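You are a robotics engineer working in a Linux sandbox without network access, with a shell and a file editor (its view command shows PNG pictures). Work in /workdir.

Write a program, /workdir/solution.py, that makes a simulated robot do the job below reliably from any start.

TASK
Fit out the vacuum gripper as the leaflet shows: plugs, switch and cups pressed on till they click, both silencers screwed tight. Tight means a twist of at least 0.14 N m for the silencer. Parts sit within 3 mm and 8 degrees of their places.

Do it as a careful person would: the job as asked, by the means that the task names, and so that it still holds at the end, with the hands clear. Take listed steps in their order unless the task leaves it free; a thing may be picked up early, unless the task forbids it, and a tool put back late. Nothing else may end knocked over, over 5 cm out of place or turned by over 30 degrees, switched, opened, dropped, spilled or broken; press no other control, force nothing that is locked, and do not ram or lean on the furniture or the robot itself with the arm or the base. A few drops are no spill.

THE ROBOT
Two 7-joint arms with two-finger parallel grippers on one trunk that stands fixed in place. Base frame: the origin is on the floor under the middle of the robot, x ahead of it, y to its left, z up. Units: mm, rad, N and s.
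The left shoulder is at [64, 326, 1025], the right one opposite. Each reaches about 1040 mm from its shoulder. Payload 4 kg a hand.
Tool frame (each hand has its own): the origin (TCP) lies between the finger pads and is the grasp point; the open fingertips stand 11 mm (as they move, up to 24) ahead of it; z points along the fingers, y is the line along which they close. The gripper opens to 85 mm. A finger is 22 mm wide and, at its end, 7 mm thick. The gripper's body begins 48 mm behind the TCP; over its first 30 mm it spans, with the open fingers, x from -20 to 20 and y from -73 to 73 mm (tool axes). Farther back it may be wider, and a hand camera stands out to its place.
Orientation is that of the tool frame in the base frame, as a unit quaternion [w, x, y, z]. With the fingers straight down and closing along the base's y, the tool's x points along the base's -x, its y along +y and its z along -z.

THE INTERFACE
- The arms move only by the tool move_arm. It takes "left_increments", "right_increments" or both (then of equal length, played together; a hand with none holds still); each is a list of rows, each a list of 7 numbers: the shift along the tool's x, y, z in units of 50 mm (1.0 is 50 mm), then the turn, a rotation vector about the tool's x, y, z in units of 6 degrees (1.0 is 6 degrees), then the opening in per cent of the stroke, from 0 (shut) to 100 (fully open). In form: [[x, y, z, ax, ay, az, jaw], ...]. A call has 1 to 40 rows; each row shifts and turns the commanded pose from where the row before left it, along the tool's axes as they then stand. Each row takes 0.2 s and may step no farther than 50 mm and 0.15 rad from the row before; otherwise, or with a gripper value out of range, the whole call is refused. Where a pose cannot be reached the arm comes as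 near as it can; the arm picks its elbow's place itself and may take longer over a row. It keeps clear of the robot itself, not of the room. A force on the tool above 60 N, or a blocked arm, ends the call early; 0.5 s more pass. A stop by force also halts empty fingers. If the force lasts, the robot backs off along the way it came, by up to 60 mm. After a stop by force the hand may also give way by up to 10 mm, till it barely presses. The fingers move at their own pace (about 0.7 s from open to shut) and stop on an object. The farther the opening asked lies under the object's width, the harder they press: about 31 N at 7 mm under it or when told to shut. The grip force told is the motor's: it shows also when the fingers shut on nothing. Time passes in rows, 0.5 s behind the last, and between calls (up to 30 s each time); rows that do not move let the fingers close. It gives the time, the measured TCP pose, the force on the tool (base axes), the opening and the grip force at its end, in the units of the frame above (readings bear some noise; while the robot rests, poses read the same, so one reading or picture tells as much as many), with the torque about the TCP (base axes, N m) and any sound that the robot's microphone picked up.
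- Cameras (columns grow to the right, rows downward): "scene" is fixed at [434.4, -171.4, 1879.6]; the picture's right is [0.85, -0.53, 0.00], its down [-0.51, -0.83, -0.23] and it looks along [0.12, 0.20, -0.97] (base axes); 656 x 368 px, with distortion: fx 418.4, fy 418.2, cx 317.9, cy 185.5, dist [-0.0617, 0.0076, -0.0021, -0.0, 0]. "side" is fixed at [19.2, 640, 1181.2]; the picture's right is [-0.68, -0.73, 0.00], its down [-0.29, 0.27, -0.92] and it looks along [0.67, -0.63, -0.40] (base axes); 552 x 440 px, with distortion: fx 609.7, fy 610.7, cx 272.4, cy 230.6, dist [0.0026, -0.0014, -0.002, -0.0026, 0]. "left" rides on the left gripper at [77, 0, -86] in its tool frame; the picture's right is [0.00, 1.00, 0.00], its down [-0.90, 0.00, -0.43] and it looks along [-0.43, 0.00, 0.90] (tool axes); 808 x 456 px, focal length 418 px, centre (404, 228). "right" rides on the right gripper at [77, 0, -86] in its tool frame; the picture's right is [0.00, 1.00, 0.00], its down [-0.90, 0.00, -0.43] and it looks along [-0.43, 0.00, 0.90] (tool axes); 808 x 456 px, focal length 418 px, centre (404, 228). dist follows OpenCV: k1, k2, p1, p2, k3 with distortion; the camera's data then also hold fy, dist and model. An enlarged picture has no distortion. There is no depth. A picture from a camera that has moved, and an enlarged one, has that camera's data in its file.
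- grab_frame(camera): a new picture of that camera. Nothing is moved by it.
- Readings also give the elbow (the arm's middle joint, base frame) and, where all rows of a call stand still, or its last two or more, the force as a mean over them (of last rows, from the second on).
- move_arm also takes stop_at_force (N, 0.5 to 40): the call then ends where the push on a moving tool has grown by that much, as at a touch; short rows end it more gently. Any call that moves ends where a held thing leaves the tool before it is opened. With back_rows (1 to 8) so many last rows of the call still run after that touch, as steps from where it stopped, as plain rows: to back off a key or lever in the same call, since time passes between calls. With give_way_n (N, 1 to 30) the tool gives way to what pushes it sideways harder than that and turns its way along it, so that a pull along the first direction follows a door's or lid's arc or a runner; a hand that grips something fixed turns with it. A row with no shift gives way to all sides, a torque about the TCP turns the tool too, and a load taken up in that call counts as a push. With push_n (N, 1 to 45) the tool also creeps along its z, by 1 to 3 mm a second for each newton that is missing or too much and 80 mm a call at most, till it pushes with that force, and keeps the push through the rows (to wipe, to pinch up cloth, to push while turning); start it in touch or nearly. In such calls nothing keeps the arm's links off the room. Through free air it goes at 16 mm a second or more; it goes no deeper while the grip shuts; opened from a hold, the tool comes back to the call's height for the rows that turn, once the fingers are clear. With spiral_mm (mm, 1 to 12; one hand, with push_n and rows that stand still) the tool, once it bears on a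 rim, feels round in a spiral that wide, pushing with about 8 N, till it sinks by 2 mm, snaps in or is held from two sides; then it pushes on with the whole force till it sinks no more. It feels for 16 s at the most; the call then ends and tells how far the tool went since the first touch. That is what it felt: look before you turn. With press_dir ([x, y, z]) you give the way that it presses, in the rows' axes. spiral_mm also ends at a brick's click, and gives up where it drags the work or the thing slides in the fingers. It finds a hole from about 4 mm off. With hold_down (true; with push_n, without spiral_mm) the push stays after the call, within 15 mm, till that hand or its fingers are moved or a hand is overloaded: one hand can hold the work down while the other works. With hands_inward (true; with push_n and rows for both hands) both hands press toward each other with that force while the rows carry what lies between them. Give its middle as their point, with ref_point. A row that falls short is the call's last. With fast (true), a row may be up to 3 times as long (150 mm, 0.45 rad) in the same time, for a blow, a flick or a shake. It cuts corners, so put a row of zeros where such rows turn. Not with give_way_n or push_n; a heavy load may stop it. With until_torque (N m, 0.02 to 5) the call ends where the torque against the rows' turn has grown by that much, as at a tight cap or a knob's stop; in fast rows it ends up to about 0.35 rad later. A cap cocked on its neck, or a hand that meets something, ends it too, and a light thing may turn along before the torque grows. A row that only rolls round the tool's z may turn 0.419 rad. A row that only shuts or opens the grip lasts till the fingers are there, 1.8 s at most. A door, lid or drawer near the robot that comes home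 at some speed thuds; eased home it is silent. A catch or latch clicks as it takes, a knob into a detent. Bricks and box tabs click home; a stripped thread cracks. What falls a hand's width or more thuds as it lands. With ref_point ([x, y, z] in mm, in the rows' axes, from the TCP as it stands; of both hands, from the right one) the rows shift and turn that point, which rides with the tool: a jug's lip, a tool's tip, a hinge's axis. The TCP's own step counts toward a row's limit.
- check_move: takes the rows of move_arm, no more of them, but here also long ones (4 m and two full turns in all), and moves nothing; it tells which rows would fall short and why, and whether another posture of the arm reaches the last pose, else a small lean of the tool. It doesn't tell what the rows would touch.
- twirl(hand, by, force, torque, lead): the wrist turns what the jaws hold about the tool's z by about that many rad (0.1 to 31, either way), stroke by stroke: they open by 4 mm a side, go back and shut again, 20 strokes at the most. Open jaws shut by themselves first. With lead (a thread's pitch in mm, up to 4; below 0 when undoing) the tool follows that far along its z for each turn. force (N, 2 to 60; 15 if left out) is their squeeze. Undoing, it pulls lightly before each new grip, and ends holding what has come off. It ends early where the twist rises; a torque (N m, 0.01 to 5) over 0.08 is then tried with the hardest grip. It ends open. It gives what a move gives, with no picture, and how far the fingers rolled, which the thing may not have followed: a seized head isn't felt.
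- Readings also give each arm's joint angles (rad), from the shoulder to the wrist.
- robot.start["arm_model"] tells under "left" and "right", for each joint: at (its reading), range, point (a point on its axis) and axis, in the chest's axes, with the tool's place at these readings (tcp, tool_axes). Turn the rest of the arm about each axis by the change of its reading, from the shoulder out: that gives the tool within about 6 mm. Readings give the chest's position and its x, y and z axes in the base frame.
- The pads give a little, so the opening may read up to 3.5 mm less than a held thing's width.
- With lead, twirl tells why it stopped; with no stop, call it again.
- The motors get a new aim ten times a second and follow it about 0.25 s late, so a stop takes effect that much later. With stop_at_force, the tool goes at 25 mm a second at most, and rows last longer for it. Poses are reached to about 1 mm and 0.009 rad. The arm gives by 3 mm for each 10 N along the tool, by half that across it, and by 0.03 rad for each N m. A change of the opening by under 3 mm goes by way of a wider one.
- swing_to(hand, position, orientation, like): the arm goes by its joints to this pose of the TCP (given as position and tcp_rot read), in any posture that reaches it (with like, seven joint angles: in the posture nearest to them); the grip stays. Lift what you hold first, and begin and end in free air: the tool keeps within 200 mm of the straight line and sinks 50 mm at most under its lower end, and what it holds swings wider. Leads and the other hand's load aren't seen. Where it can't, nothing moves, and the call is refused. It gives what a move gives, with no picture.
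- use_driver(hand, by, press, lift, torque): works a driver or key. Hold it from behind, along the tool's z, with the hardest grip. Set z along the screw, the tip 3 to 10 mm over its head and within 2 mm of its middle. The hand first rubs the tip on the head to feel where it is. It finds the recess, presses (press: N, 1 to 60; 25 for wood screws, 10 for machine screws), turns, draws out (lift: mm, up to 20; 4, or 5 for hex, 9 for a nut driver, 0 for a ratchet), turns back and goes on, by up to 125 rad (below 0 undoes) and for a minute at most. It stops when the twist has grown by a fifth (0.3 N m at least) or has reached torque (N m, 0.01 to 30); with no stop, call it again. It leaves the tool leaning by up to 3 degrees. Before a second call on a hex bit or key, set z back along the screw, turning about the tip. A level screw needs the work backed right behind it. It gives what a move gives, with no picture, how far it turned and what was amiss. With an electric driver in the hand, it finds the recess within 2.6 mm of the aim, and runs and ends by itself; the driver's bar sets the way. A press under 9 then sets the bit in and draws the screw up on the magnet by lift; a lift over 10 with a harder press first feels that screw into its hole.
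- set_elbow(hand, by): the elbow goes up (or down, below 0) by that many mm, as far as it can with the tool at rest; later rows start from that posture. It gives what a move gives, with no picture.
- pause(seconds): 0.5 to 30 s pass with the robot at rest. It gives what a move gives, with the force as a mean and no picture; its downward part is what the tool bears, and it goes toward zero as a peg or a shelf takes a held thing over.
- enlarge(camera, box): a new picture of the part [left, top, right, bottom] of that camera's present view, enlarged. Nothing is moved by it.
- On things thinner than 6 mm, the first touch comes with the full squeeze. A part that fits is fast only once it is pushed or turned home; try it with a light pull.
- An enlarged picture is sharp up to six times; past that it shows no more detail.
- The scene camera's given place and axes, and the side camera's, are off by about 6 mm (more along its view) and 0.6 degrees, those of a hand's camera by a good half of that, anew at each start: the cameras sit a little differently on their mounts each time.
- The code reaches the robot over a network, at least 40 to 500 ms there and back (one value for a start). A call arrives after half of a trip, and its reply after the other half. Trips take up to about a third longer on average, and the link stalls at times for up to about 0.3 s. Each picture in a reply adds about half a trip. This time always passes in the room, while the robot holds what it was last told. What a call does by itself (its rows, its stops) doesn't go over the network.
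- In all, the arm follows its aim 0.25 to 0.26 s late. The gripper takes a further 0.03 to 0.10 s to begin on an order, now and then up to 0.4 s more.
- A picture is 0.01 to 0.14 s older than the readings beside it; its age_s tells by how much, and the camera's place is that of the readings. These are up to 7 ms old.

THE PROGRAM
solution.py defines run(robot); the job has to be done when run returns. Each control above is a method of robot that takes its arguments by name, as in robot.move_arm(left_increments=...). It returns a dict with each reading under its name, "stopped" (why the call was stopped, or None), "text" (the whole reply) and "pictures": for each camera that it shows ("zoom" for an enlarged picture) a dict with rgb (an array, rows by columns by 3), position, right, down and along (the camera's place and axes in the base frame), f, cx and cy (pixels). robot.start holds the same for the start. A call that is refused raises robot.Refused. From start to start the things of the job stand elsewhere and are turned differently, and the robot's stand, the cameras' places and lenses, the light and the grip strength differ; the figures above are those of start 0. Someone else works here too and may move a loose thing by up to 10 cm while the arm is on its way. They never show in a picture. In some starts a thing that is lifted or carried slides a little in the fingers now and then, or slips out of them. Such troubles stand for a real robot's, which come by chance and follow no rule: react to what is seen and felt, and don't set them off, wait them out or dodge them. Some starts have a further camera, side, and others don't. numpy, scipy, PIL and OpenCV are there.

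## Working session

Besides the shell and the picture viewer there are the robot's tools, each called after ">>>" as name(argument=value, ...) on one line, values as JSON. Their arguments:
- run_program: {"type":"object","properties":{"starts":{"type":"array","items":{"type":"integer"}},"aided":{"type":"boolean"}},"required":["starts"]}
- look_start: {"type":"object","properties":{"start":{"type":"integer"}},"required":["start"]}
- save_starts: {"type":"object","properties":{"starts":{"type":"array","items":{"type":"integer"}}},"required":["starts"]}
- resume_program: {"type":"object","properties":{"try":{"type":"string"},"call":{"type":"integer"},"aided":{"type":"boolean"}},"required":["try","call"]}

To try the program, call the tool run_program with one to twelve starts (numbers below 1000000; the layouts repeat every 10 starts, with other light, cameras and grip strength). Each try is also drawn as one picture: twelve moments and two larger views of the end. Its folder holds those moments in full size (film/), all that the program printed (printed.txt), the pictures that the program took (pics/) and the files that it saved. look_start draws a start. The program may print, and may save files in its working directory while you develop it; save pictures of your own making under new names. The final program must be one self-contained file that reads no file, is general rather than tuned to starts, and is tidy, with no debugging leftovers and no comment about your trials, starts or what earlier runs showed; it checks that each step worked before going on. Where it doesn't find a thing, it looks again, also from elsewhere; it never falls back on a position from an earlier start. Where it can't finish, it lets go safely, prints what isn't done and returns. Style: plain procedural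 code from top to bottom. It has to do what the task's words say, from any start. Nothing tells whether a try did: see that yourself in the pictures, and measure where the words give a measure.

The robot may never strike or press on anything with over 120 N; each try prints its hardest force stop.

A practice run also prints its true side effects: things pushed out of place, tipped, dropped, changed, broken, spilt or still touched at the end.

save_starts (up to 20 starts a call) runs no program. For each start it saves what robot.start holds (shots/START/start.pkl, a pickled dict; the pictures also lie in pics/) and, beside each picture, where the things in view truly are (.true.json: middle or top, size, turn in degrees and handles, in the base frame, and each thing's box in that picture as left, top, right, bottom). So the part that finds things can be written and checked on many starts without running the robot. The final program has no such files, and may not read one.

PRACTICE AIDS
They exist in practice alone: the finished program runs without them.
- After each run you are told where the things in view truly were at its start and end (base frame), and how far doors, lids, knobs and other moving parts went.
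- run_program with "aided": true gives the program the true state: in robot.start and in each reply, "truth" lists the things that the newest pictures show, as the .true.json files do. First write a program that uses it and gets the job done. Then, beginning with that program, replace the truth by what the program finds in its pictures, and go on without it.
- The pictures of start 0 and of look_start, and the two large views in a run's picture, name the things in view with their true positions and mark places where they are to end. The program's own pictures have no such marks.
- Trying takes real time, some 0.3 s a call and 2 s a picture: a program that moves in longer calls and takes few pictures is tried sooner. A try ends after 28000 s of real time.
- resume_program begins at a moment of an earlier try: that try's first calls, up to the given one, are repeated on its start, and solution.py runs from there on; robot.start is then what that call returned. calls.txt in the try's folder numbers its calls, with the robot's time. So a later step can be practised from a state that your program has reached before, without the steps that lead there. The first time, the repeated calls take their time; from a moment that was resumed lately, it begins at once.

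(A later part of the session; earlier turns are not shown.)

```bash
cd /workdir && ls -la . src w | head -100 && cat build.sh && wc -l src/* && cat src/a_data.py
```

```text
.:
total 116
drwxr-xr-x  8 agent agent  4096 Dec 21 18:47 .
drwxr-xr-x 22 root  root   4096 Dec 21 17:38 ..
-rwxr-xr-x  1 agent agent   279 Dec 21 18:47 build.sh
-rw-r--r--  1 agent agent  5596 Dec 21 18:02 dev.py
-rw-r--r--  1 agent agent  3192 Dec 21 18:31 dev2.py
-rw-r--r--  1 agent agent  2404 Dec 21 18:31 ex.py
drwxr-xr-x  2 agent agent  4096 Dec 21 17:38 pics
drwxr-xr-x 22 agent agent  4096 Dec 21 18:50 runs
drwxr-xr-x 12 agent agent  4096 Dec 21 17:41 shots
-rw-r--r--  1 agent agent 64850 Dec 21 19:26 solution.py
drwxr-xr-x  2 agent agent  4096 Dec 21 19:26 src
drwxr-xr-x  3 agent agent  4096 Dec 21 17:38 start0
drwxr-xr-x  2 agent agent  4096 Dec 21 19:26 w

src:
total 92
drwxr-xr-x 2 agent agent  4096 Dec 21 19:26 .
drwxr-xr-x 8 agent agent  4096 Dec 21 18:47 ..
-rw-r--r-- 1 agent agent  4757 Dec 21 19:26 a_data.py
-rw-r--r-- 1 agent agent  8063 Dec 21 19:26 b_geom.py
-rw-r--r-- 1 agent agent  8804 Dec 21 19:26 c_robot.py
-rw-r--r-- 1 agent agent 14388 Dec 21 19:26 d_vision.py
-rw-r--r-- 1 agent agent  2687 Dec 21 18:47 dev_tail.py
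-rw-r--r-- 1 agent agent  6870 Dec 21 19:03 e_find.py
-rw-r--r-- 1 agent agent  9790 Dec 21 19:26 f_things.py
-rw-r--r-- 1 agent agent  8878 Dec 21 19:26 g_plan.py
-rw-r--r-- 1 agent agent   613 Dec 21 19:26 z_run.py

w:
total 33484
drwxr-xr-x 2 agent agent    4096 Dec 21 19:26 .
drwxr-xr-x 8 agent agent    4096 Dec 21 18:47 ..
-rw-r--r-- 1 agent agent  844421 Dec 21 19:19 a.png
-rw-r--r-- 1 agent agent 2618960 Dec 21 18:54 b.png
-rw-r--r-- 1 agent agent    2876 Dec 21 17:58 bodyfit.py
-rw-r--r-- 1 agent agent    2443 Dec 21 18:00 bodyfit2.py
-rw-r--r-- 1 agent agent    2491 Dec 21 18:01 bodyfit3.py
-rw-r--r-- 1 agent agent     463 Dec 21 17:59 bodyx.pkl
-rw-r--r-- 1 agent agent    5604 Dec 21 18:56 cal011.pkl
-rw-r--r-- 1 agent agent    3046 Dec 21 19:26 data.py
-rw-r--r-- 1 agent agent    3001 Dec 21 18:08 findbody.py
-rw-r--r-- 1 agent agent    1243 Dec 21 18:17 frames.pkl
-rw-r--r-- 1 agent agent     617 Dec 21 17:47 mont.py
-rw-r--r-- 1 agent agent    1802 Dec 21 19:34 o1
-rw-r--r-- 1 agent agent    1593 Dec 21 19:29 o2
-rw-r--r-- 1 agent agent    2529 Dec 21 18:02 partfit.py
-rw-r--r-- 1 agent agent    1040 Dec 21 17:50 rect.py
-rw-r--r-- 1 agent agent 2707243 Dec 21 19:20 s0.png
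-rw-r--r-- 1 agent agent 2642717 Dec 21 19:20 s1.png
-rw-r--r-- 1 agent agent 2736138 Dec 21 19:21 s2.png
-rw-r--r-- 1 agent agent 2816745 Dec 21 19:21 s3.png
-rw-r--r-- 1 agent agent 2689722 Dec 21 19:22 s4.png
-rw-r--r-- 1 agent agent 2662907 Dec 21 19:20 s5.png
-rw-r--r-- 1 agent agent 2702691 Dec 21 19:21 s6.png
-rw-r--r-- 1 agent agent 2690769 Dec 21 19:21 s7.png
-rw-r--r-- 1 agent agent 2877368 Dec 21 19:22 s8.png
-rw-r--r-- 1 agent agent 2660431 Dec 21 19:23 s9.png
-rw-r--r-- 1 agent agent 2022394 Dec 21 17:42 scenes_a.png
-rw-r--r-- 1 agent agent 1336091 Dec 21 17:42 scenes_b.png
-rw-r--r-- 1 agent agent   62163 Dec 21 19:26 sol.py
-rw-r--r-- 1 agent agent    1501 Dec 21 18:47 t1.py
-rw-r--r-- 1 agent agent    1180 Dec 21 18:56 t2.py
-rw-r--r-- 1 agent agent    2293 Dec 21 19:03 t3.py
-rw-r--r-- 1 agent agent    1223 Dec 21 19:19 t4.py
-rw-r--r-- 1 agent agent     768 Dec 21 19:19 t5.py
-rw-r--r-- 1 agent agent    1478 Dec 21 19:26 t6.py
-rw-r--r-- 1 agent agent    4543 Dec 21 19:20 things0.pkl
-rw-r--r-- 1 agent agent    4552 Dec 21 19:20 things1.pkl
-rw-r--r-- 1 agent agent    4552 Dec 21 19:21 things2.pkl
-rw-r--r-- 1 agent agent    4552 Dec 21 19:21 things3.pkl
-rw-r--r-- 1 agent agent    4552 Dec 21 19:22 things4.pkl
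-rw-r--r-- 1 agent agent    4552 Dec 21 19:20 things5.pkl
-rw-r--r-- 1 agent agent    4552 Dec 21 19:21 things6.pkl
-rw-r--r-- 1 agent agent    4552 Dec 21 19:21 things7.pkl
-rw-r--r-- 1 agent agent    4552 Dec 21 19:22 things8.pkl
-rw-r--r-- 1 agent agent    4552 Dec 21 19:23 things9.pkl
-rw-r--r-- 1 agent agent    1585 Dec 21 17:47 tri.py
-rw-r--r-- 1 agent agent    4133 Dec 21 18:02 vis.py
#!/bin/bash
cd /workdir
if [ "$1" = final ]; then cat src/[a-z]_*.py > solution.py; else cat src/[a-z]_*.py src/dev_tail.py $1 > solution.py; fi
cat src/[a-z]_*.py > w/sol.py
python3 -m pyflakes w/sol.py 2>/dev/null; python3 -c "import ast;ast.parse(open('solution.py').read())"
   94 src/a_data.py
  183 src/b_geom.py
  214 src/c_robot.py
  284 src/d_vision.py
   46 src/dev_tail.py
  142 src/e_find.py
  203 src/f_things.py
  158 src/g_plan.py
   18 src/z_run.py
 1342 total
"""Fit out the vacuum gripper as its leaflet shows.

Places are given in the cell frame. Its origin is the middle of the gripper body's top face,
x runs to the right along the body, y away from its lettered side and z up. The program finds
this frame in its pictures. Units: mm, rad, N.
"""
import itertools

import cv2
import numpy as np
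from scipy.spatial.transform import Rotation

UP = np.array([0.0, 0.0, 1.0])
TABLE = -50.0
PLATE_HEIGHT = 790.0
TABLE_AREA = (-405, 620, -239, 330)

# The room's fixed furniture: x, y and z limits, and the radius of its upright edges.
FURNITURE = [
    (-405, 1200, -239, 470, -90, TABLE, 0),
    (-1200, 1200, 460, 560, -90, 900, 0),
    (-1200, -438, -232, 470, 50, 103, 0),
    (-640, -482, -155, -30, 100, 185, 0),
    (-1000, -490, 130, 470, 100, 700, 0),
    (342, 850, -700, -115, 140, 180, 32),
]

# Round features of the body: x, y, radius, height, radius of the bore's mouth, colour.
BOSSES = [(x, y, 6, 42, 2.4, "steel") for x in (-100, 100) for y in (-52, 52)] + [
    (-104, 0, 10.5, 16, 0, "steel"), (104, 0, 10.5, 16, 0, "steel"),
    (-45, 48, 11.5, 26, 0, "brass"), (15, 48, 11.5, 26, 0, "brass"),
    (50, -50, 10.5, 14, 0, "black"), (-45, -2, 10.5, 14, 0, "black"),
    (-23, -46, 9.5, 12, 0, "black"), (-1, -46, 9.5, 12, 0, "black"),
]

# The parts; heights count from a part's foot. grip: the heights between which the fingers hold it; width: the
# opening at which they do; press: the most force for seating it. A turned part has sections (a colour and
# pairs of height and radius) and marks (colour, height and radius of a round spot on one of its ends).
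PARTS = {
    "plug": dict(colour="red", grip=(12, 30), width=15.8, press=24, clicks=True, marks=[],
                 sections=[("red", (0, 4.3), (1, 5), (12, 5)), ("red", (12, 8), (29.3, 8), (30, 7.4))]),
    "switch": dict(colour="green", grip=(12, 36), width=28, press=30, clicks=True),
    "pin": dict(colour="steel", grip=(14, 38), width=11.9, press=12, clicks=False, marks=[],
                sections=[("steel", (0, 5.3), (0.8, 6), (38, 6)), ("steel", (38, 6), (46, 1.7))]),
    "cartridge": dict(colour="orange", grip=(22, 46), width=14.1, press=14, clicks=False, marks=[],
                      sections=[("orange", (0, 6.3), (0.8, 7), (46, 7)), ("white", (46, 5), (52, 5))]),
    "silencer": dict(colour="black", grip=(16, 44), width=28.9, press=6, clicks=False, marks=[],
                     sections=[("black", (0, 15), (12, 15)), ("white", (12, 14.2), (37.5, 14.2)),
                               ("black", (37.5, 14.3), (43, 14.3), (44, 13.4))]),
    "sleeve": dict(colour="black", grip=(4, 30), width=21.6, press=12, clicks=False,
                   marks=[("black", 30, 6.7), ("black", 0, 6.7)],
                   sections=[("black", (0, 10), (0.6, 10.5), (29.4, 10.5), (30, 10))]),
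    "cup": dict(colour="blue", grip=(20, 41), width=37.2, press=30, clicks=True, marks=[("blue", 25, 2.9)],
                sections=[("brass", (0, 10.8), (16, 10.8)), ("blue", (16, 12.5), (20.5, 16.6), (25.5, 12.5)),
                          ("blue", (25.5, 12.5), (33.5, 19.6), (34, 19.6))]),
}

# Hues in degrees, with their spread, in the plane of log(red / green) and log(blue / green).
HUES = {"red": (0, 15), "orange": (-43, 12), "brass": (-68, 12), "green": (-155, 25), "blue": (130, 25)}

# The silencers' thread: its pitch (mm), and the twist (N m) to which they are tightened.
PITCH, TIGHT = 1.5, 0.22

# Between places, all that the hand carries keeps above this height; and it never plans for less room than this.
CRUISE, LEAST_ROOM = 85.0, 1.4

# The merit from which a find counts as sure.
SURE = 0.57

# The leaflet's steps in order: the part, where its foot belongs, and the height at which it meets its seat.
STEPS = (
    [("plug", (50, -50, 2), 14), ("plug", (-45, -2, 2), 14), ("switch", (-12, -46, 0), 12)]
    + [("pin", (x, 0, 0), 16) for x in (-104, 104)]
    + [("cartridge", (x, 48, 0), 26) for x in (-45, 15)]
    + [("silencer", (x, 48, 18.5), 26) for x in (-45, 15)]
    + [("sleeve", (x, y, 0), 42) for y in (52, -52) for x in (-100, 100)]
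    + [("cup", (x, y, 30), 42) for y in (52, -52) for x in (-100, 100)]
)

# The two loose storage plates: x, y and radius of their collars.
NESTS = {
    "left nest": [(-30, 29, 12), (-30, -21, 12), (30, 29, 11), (30, -21, 11)],
    "right nest": [(-30, 29, 10), (30, 29, 10), (-11, -21, 10), (11, -21, 8)],
}
NEST_TOP = TABLE + 6

# The arm: upper arm, forearm, wrist to TCP; and the hand camera in the tool frame.
UPPER_ARM, FOREARM, WRIST = 420.8, 314.4, 309.5
CAMERA_AT = np.array([77.0, 0.0, -86.0])
CAMERA_AXES = np.array([[0, 1, 0], [-0.9028, 0, -0.4301], [-0.4301, 0, 0.9028]]).T
HANDS = ("left", "right")

# What the program knows at run time.
STATE = {}
```

```bash
cd /workdir && cat src/b_geom.py src/c_robot.py
```

```text
# ---------------------------------------------------------------- geometry

def rot(vector):
    return cv2.Rodrigues(np.asarray(vector, float))[0]


def rot_x(angle):
    return rot([angle, 0, 0])


def rot_y(angle):
    return rot([0, angle, 0])


def rot_z(angle):
    return rot([0, 0, angle])


def rotvec(R):
    return Rotation.from_matrix(R).as_rotvec()


def unit(vector):
    return vector / max(np.linalg.norm(vector), 1e-9)


def tool_axes(yaw, lean):
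    """Fingers down, camera side toward yaw, the fingers leaning toward the camera side."""
    return rot_z(yaw) @ np.diag([1.0, -1.0, -1.0]) @ rot_y(lean)


def lathe(profile, x=0.0, y=0.0):
    """Points of a turned shape, from (height, radius) pairs."""
    a = np.linspace(0, 2 * np.pi, 40, endpoint=False)
    return np.vstack([np.c_[x + r * np.cos(a), y + r * np.sin(a), np.full(40, z)] for z, r in profile])


def corners(x0, x1, y0, y1, z0, z1):
    return np.array(list(itertools.product((x0, x1), (y0, y1), (z0, z1))), float)


def piece(points, colour, order_at=None):
    """A convex piece of a shape. Pieces hide each other by the distance of order_at."""
    return dict(points=points, colour=colour, order_at=points.mean(0) if order_at is None else np.array(order_at))


def block(x0, x1, y0, y1, z0, z1, radius=0.0):
    """A solid for clearance checks. Its rows: the middle, three of axes, half sizes, the radius of its upright edges."""
    low, high = np.array([x0, y0, z0], float), np.array([x1, y1, z1], float)
    return np.vstack([(low + high) / 2, np.eye(3), (high - low) / 2 - [radius, radius, 0], np.full(3, radius)])


def column(x, y, radius, z0, z1):
    return block(x - radius, x + radius, y - radius, y + radius, z0, z1, radius)


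def placed(solids, p, R):
    return [np.vstack([p + R @ solid[0], R @ solid[1:4], solid[4:]]) for solid in solids]


def distances(points, solids):
    """From each solid to each point; below 0 the point lies inside."""
    d = np.abs((points - solids[:, :1]) @ solids[:, 1:4]) - solids[:, 4:5]
    x, y, z = d[..., 0], d[..., 1], d[..., 2]
    across = np.sqrt(np.maximum(x, 0) ** 2 + np.maximum(y, 0) ** 2) + np.minimum(np.maximum(x, y), 0) - solids[:, 5, :1]
    return np.sqrt(np.maximum(across, 0) ** 2 + np.maximum(z, 0) ** 2) + np.minimum(np.maximum(across, z), 0)


def gap(balls, solids):
    """Least distance between balls (rows of x, y, z, radius) and solids; below 0 they overlap."""
    return float((distances(balls[:, :3], np.asarray(solids)) - balls[:, 3]).min()) if len(solids) and len(balls) else 99.0


def body_model():
    shape = [piece(corners(-124, 124, -74, 74, -0.1, 0), "steel", (0, 0, -900))]
    solids = [block(-124, 124, -74, 74, -21, 0), block(-100, 100, -60, 60, TABLE, -20)]
    for x, y, r, h, bore, colour in BOSSES:
        chamfer = 1.5 if bore else 0.5
        shape.append(piece(lathe([(0, r), (h - chamfer, r), (h, r - chamfer)], x, y), colour))
        if bore:
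            shape.append(piece(lathe([(h, bore)], x, y), "black"))
        solids.append(column(x, y, r, 0, h))
    return dict(shape=shape, solids=solids)


def nest_model(collars):
    shape, solids = [piece(corners(-57, 57, -54.5, 54.5, 5.9, 6), "steel", (0, 0, -900))], [block(-57, 57, -54.5, 54.5, 0, 6)]
    for x, y, r in collars:
        shape += [piece(lathe([(6, r), (18, r)], x, y), "steel"), piece(lathe([(18, r - 4.5)], x, y), "steel")]
        solids.append(column(x, y, r, 6, 18))
    return dict(shape=shape, solids=solids)


def leaflet_model():
    """An A3 board that leans back on a base plate; its origin is the middle of its front edge."""
    foot, lean = np.array([0, 0, 4.0]), rot_x(-np.pi / 6)
    return dict(shape=[piece(corners(-210, 210, 0, 0.1, 0, 297) @ lean.T + foot, "white")],
                solids=placed([block(-212, 212, -2, 8, -4, 300)], foot, lean) + [block(-212, 212, 0, 160, 0, 6)])


def turned_model(sections, marks):
    shape, solids = [], []
    for colour, *profile in sections:
        low, high = profile[0][0], profile[-1][0]
        shape.append(piece(lathe(profile), colour, (0, 0, (low + high) / 2)))
        solids.append(column(0, 0, max(r for _, r in profile), low, high))
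    for colour, z, r in marks:
        shape.append(piece(lathe([(z, r)]), colour, (0, 0, high + 1 if z else -1)))
    return dict(shape=shape, solids=solids)


def switch_model():
    """A box with rounded edges, a thick and a thin stem below, and a display with lettering on top."""
    rounding = np.array([1.5 * unit(np.array(d, float)) for d in itertools.product((-1, 0, 1), repeat=3)])
    box = (corners(-19.5, 19.5, -12.5, 12.5, 13.5, 34.5)[:, None] + rounding).reshape(-1, 3)
    shape = [piece(box, "green", (0, 0, 18)), piece(corners(-15, 15, -8.5, 8.5, 36, 36), "black", (0, 0, 54)),
             piece(corners(-4.3, 12.2, -3.3, 3.3, 36, 36), "letters", (0, 0, 54.1)),
             piece(lathe([(0, 4.3), (0.7, 5), (12, 5)], -11), "brass", (-0.1, 0, 6)),
             piece(lathe([(0, 2), (0.7, 2.6), (12, 2.6)], 11), "steel", (0.1, 0, 6))]
    return dict(shape=shape, solids=[block(-21, 21, -14, 14, 12, 36), column(-11, 0, 5, 0, 12), column(11, 0, 2.6, 0, 12)])


def all_models():
    models = {name: nest_model(collars) for name, collars in NESTS.items()}
    models.update(body=body_model(), leaflet=leaflet_model())
    for kind, part in PARTS.items():
        models[kind] = switch_model() if kind == "switch" else turned_model(part["sections"], part["marks"])
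    for model in models.values():
        model["points"] = np.vstack([part["points"] for part in model["shape"]])
        model["middle"] = (model["points"].min(0) + model["points"].max(0)) / 2
    return models


MODELS = all_models()


# ---------------------------------------------------------------- the hand's shape

def fingertip(opening):
    """How far the fingertips stand ahead of the TCP."""
    return -33 + np.sqrt(57.5 ** 2 - (opening / 2 - 5.5) ** 2)


def finger_pieces(opening):
    """Convex pieces of both fingers with their links, in the tool frame."""
    pad, tip = opening / 2, fingertip(opening)
    y, z = pad + 7.7, tip - 44.5
    pieces = [
        corners(-11, 11, pad, pad + 7.7, tip - 38, tip),
        np.vstack([corners(-7.5, 7.5, pad + 2, pad + 11, tip - 20, tip - 2),
                   corners(-13.5, 13.5, pad + 1, pad + 15, z - 5, z + 9)]),
        corners(-13.5, 13.5, pad + 1, y + 25, z - 13, z + 6),
        np.vstack([corners(-20, 20, y - 7, y + 7, z - 7, z + 7), corners(-20, 20, 6, 20, -85, -70)]),
        np.vstack([corners(-13.5, 13.5, y + 11, y + 25, z - 13, z + 1),
                   corners(-13.5, 13.5, 50, 63 + 0.13 * opening, -92, -66)]),
    ]
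    return pieces + [points * [1, -1, 1] for points in pieces]


def hand_balls(opening):
    """The hand up to the wrist as balls in the tool frame; all but the fingers with some margin."""
    pad, tip = opening / 2, fingertip(opening)
    y, z = pad + 7.7, tip - 44.5
    balls = [(x, pad + d, tip - k, 0) for x in (-11, -5.5, 0, 5.5, 11) for d in (0, 7.7) for k in (0, 6, 13, 21, 29, 37)]
    balls += [(x, pad + 8 + 0.1 * k, tip - k, 4) for x in (-4, 4) for k in range(6, 38, 6)]
    balls += [(x, y + d, z - 0.3 * d, 8.5) for x in (-7, 7) for d in (0, 9, 18)]
    for t in np.linspace(0, 1, 5):
        balls += [(x, y + t * (13 - y), z + t * (-77 - z), 8.5) for x in (-13, 13)]
        balls += [(x, (1 - t) * (y + 18) + t * (57 + 0.13 * opening), z - 6 + t * (-77 - z), 9) for x in (-7, 7)]
    balls += [(x, -y, z, r) for x, y, z, r in balls]
    balls += [(x, y, -60, 15) for x in (-5, 5) for y in (-12, 0, 12)]
    balls += [(0, y, -85, 25) for y in (-40, -20, 0, 20, 40)]
    balls += [(-42, y, z, 16) for y in (-8, 8) for z in (-86, -100, -112)]
    balls += [(x, y, z, 20) for x, z in ((78, -89), (85, -101), (58, -112)) for y in (-10, 10)]
    balls += [(60, y, -145, 30) for y in (-28, 0, 28)]
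    balls += [(0, 0, z, 53) for z in range(-125, -290, -30)] + [(0, 0, -WRIST, 72)]
    return np.array(balls, float)


def moved_balls(balls, p, R):
    return np.c_[balls[:, :3] @ R.T + p, balls[:, 3]]


# ---------------------------------------------------------------- readings and moves

def call(control, **arguments):
    reply = getattr(STATE["robot"], control)(**arguments)
    STATE["readings"].update(reply)
    if reply.get("heard"):
        STATE["sounds"].append(str(reply["heard"]))
    return reply


def reading(hand, name):
    return STATE["readings"][hand + "_" + name]


def tool_pose(hand):
    """The measured TCP and tool axes in the cell frame."""
    origin, axes = STATE["frame"][hand]
    w, x, y, z = reading(hand, "tcp_rot")
    return axes.T @ (reading(hand, "position") - origin), axes.T @ Rotation.from_quat([x, y, z, w]).as_matrix()


def row(hand, shift=(0, 0, 0), turn=(0, 0, 0)):
    jaw = float(np.clip(STATE["jaw"][hand] / 0.85, 0, 100))
    return [float(s) / 50 for s in shift] + [float(np.degrees(t)) / 6 for t in turn] + [jaw]


def play(hand, rows, **options):
    """Play rows. Gives the last reply, and whether the hand got through them all."""
    for first in range(0, len(rows), 40):
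        reply = call("move_arm", **{hand + "_increments": rows[first:first + 40]}, **options)
        if reply["stopped"] or any("out of reach" in key for key in reply):
            STATE["aim"][hand] = tool_pose(hand)
            return reply, False
    return reply, True


def move(hand, p, R=None, step=30.0, **options):
    """Move in a straight line. True if nothing stopped the hand."""
    start, axes = STATE["aim"][hand]
    R = axes if R is None else R
    turn = rotvec(axes.T @ R)
    count = int(max(1, np.ceil(np.linalg.norm(p - start) / step), np.ceil(np.linalg.norm(turn) / 0.14)))
    rows = [row(hand, (axes @ rot(turn * k / count)).T @ (p - start) / count, turn / count) for k in range(count)]
    STATE["aim"][hand] = (np.array(p, float), R)
    return play(hand, rows + [row(hand)], **options)[1]


def nudge(hand, shift, **options):
    return move(hand, STATE["aim"][hand][0] + shift, **options)


def settle(hand, p, R, within=0.4):
    """Correct the aim till the measured pose is the wanted one."""
    for attempt in range(4):
        (at, axes), (aim, aim_axes) = tool_pose(hand), STATE["aim"][hand]
        miss = p - at
        if np.linalg.norm(miss * [1, 1, 0.4]) < within and np.linalg.norm(rotvec(R @ axes.T)) < 0.012:
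            break
        share = 1 if attempt < 2 else 0.6
        move(hand, aim + share * miss, rot(share * rotvec(R @ axes.T)) @ aim_axes, step=12)
    STATE["aim"][hand] = (np.array(p, float), R)


def force(hand):
    """The force on the tool in the cell frame."""
    return STATE["frame"][hand][1].T @ reading(hand, "ft_force")


def holding(hand):
    return STATE["held"] is not None and abs(reading(hand, "opening") - STATE["held"]["width"]) < 6


def set_jaw(hand, opening):
    STATE["jaw"][hand] = opening
    play(hand, [row(hand)])
    return reading(hand, "opening")


def swing(hand, p, R):
    """Go to a pose by the joints, elbow up. True if the hand got there."""
    origin, axes = STATE["frame"][hand]
    x, y, z, w = Rotation.from_matrix(axes @ R).as_quat()
    side = 1 if hand == "right" else -1
    q = joints(hand, p, R)
    like = [side * q[0], q[1], 0, q[2], -side * q[3], q[4], -side * q[5]]
    try:
        reply = call("swing_to", hand=hand, position=(origin + axes @ p).tolist(),
                     orientation=[float(w), float(x), float(y), float(z)], like=[float(a) for a in like])
    except STATE["robot"].Refused:
        return False
    arrived = not reply["stopped"] and np.linalg.norm(tool_pose(hand)[0] - p) < 6
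    STATE["aim"][hand] = (np.array(p, float), R) if arrived else tool_pose(hand)
    return arrived


# ---------------------------------------------------------------- reach and clearance

def shoulder(hand):
    return np.array([60.0, 330.0 if hand == "left" else -330.0, 1025.0])


def shoulder_in_cell(hand):
    origin, axes = STATE["frame"][hand]
    return axes.T @ (shoulder(hand) - origin)


def joints(hand, p, R):
    """Angles of the elbow-up posture: bearing, shoulder, elbow and the wrist's three."""
    origin, axes = STATE["frame"][hand]
    wrist = origin + axes @ (p - WRIST * R[:, 2]) - shoulder(hand)
    span = np.linalg.norm(wrist)
    elbow = np.arccos(np.clip((span ** 2 - UPPER_ARM ** 2 - FOREARM ** 2) / (2 * UPPER_ARM * FOREARM), -1, 1))
    bearing = np.arctan2(wrist[1], wrist[0])
    lift = np.arccos(wrist[2] / span) - np.arctan2(FOREARM * np.sin(elbow), UPPER_ARM + FOREARM * np.cos(elbow))
    M = (rot_z(bearing) @ rot_y(lift + elbow)).T @ axes @ R
    sign = 1 if M[0, 2] >= 0 else -1
    return np.array([bearing, lift, elbow, np.arctan2(sign * M[1, 2], sign * M[0, 2]),
                     sign * np.arccos(np.clip(M[2, 2], -1, 1)), np.arctan2(-sign * M[2, 1], sign * M[2, 0])])


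def arm_places(hand, q):
    """The elbow, the TCP and the tool axes at these angles, in the cell frame."""
    origin, axes = STATE["frame"][hand]
    upper = axes.T @ rot_z(q[0]) @ rot_y(q[1])
    fore = upper @ rot_y(q[2])
    R = fore @ rot_z(q[3]) @ rot_y(q[4]) @ rot_z(q[5] + np.pi)
    elbow = shoulder_in_cell(hand) + UPPER_ARM * upper[:, 2]
    return elbow, elbow + FOREARM * fore[:, 2] + WRIST * R[:, 2], R


def strain(hand, p, R):
    """How awkward a pose is for the arm; infinite where it is out of reach."""
    q = joints(hand, p, R)
    if not (0.3 < q[2] < 2.3 and abs(q[0]) < 2.6 and abs(q[4]) < 1.92 and abs(q[5]) < 2.85):
        return np.inf
    stretched = 4 * max(0, 0.6 - q[2])
    cramped = 4 * max(0, 0.15 - q[1]) + 4 * max(0, 0.3 - abs(q[4]))
    return stretched + cramped + 0.25 * abs(q[5]) + 0.3 * abs(q[3])


def clearance(hand, p, R, balls, solids):
    """Least distance of the hand (balls in the tool frame) and the forearm from the solids, as far as it matters."""
    elbow = arm_places(hand, joints(hand, p, R))[0]
    wrist = p - WRIST * R[:, 2]
    balls = np.vstack([moved_balls(balls, p, R), [(*(wrist + t * (elbow - wrist)), 70) for t in (0.25, 0.5, 0.75, 1)]])
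    front = np.linalg.norm(balls[:, :3] - p, axis=1) < 45
    away = distances(p[None], solids)[:, 0]
    return min(gap(balls[front], solids[away < 75]), gap(balls[~front], solids[(away < 150) | (solids[:, 4].max(1) > 70)]))


def solids_of(things):
    return [solid for thing in things for solid in placed(MODELS[thing["kind"]]["solids"], thing["p"], thing["R"])]


def obstacles(without=None):
    others = [thing for thing in STATE["things"] if thing is not without and thing is not STATE["held"]]
    return np.array([block(*limits) for limits in FURNITURE] + MODELS["body"]["solids"] + solids_of(others))


def load_balls(kind, hold, spare=0.0):
    """A held part as balls in the tool frame."""
    points = MODELS[kind]["points"][::5] @ hold[1].T + hold[0]
    return np.c_[points, np.full(len(points), spare)]


def travel(hand, p, R):
    """Swing to a pose, by way of higher stops where the direct way is not clear."""
    other, held = HANDS[hand == "left"], STATE["held"]
    if STATE["busy"] == other and not park(other):
        return False
    STATE["busy"] = hand
    balls, solids = hand_balls(reading(hand, "opening")), obstacles()
    if held:
        balls = np.vstack([balls, load_balls(held["kind"], held["hold"])])

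    def room(q):
        return clearance(hand, *arm_places(hand, q)[1:], balls, solids)

    for _ in range(2):
        start, goal = joints(hand, *tool_pose(hand)), joints(hand, p, R)
        wanted = min(20, 0.8 * room(start), 0.8 * room(goal))
        if np.abs(goal - start).max() < 0.12:
            return move(hand, p, R)
        routes = []
        for first, second in ((0, 0), (0.15, 0), (0, 0.15), (0.15, 0.15), (0.3, 0.3), (0.5, 0.5)):
            stops = [q - [0, a, 0, 0, 0, 0] for q, a in ((start, first), (goal, second)) if a] + [goal]
            least = min(room(a + t * (b - a)) for a, b in zip([start] + stops, stops) for t in np.linspace(0, 1, 17))
            routes.append((min(least, wanted), stops))
            if least >= wanted:
                break
        least, stops = max(routes, key=lambda route: route[0])
        if least > min(wanted, 3) - 1e-6 and all(swing(hand, *arm_places(hand, q)[1:]) for q in stops):
            return True
        if held and not holding(hand):
            return False
        swing(hand, *arm_places(hand, joints(hand, *tool_pose(hand)) - [0, 0.2, 0, 0, 0, 0])[1:])
    return False


def rest_pose(hand):
    """High up near the shoulder, turned a little away from the other arm."""
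    origin, axes = STATE["frame"][hand]
    bearing = 0.45 if hand == "left" else -0.45
    p = shoulder(hand) + rot_z(bearing) @ [400, 0, 110]
    return axes.T @ (p - origin), axes.T @ tool_axes(bearing, 0.1)


def park(hand):
    STATE["busy"] = None
    parked = travel(hand, *rest_pose(hand))
    STATE["busy"] = None
    return parked
```

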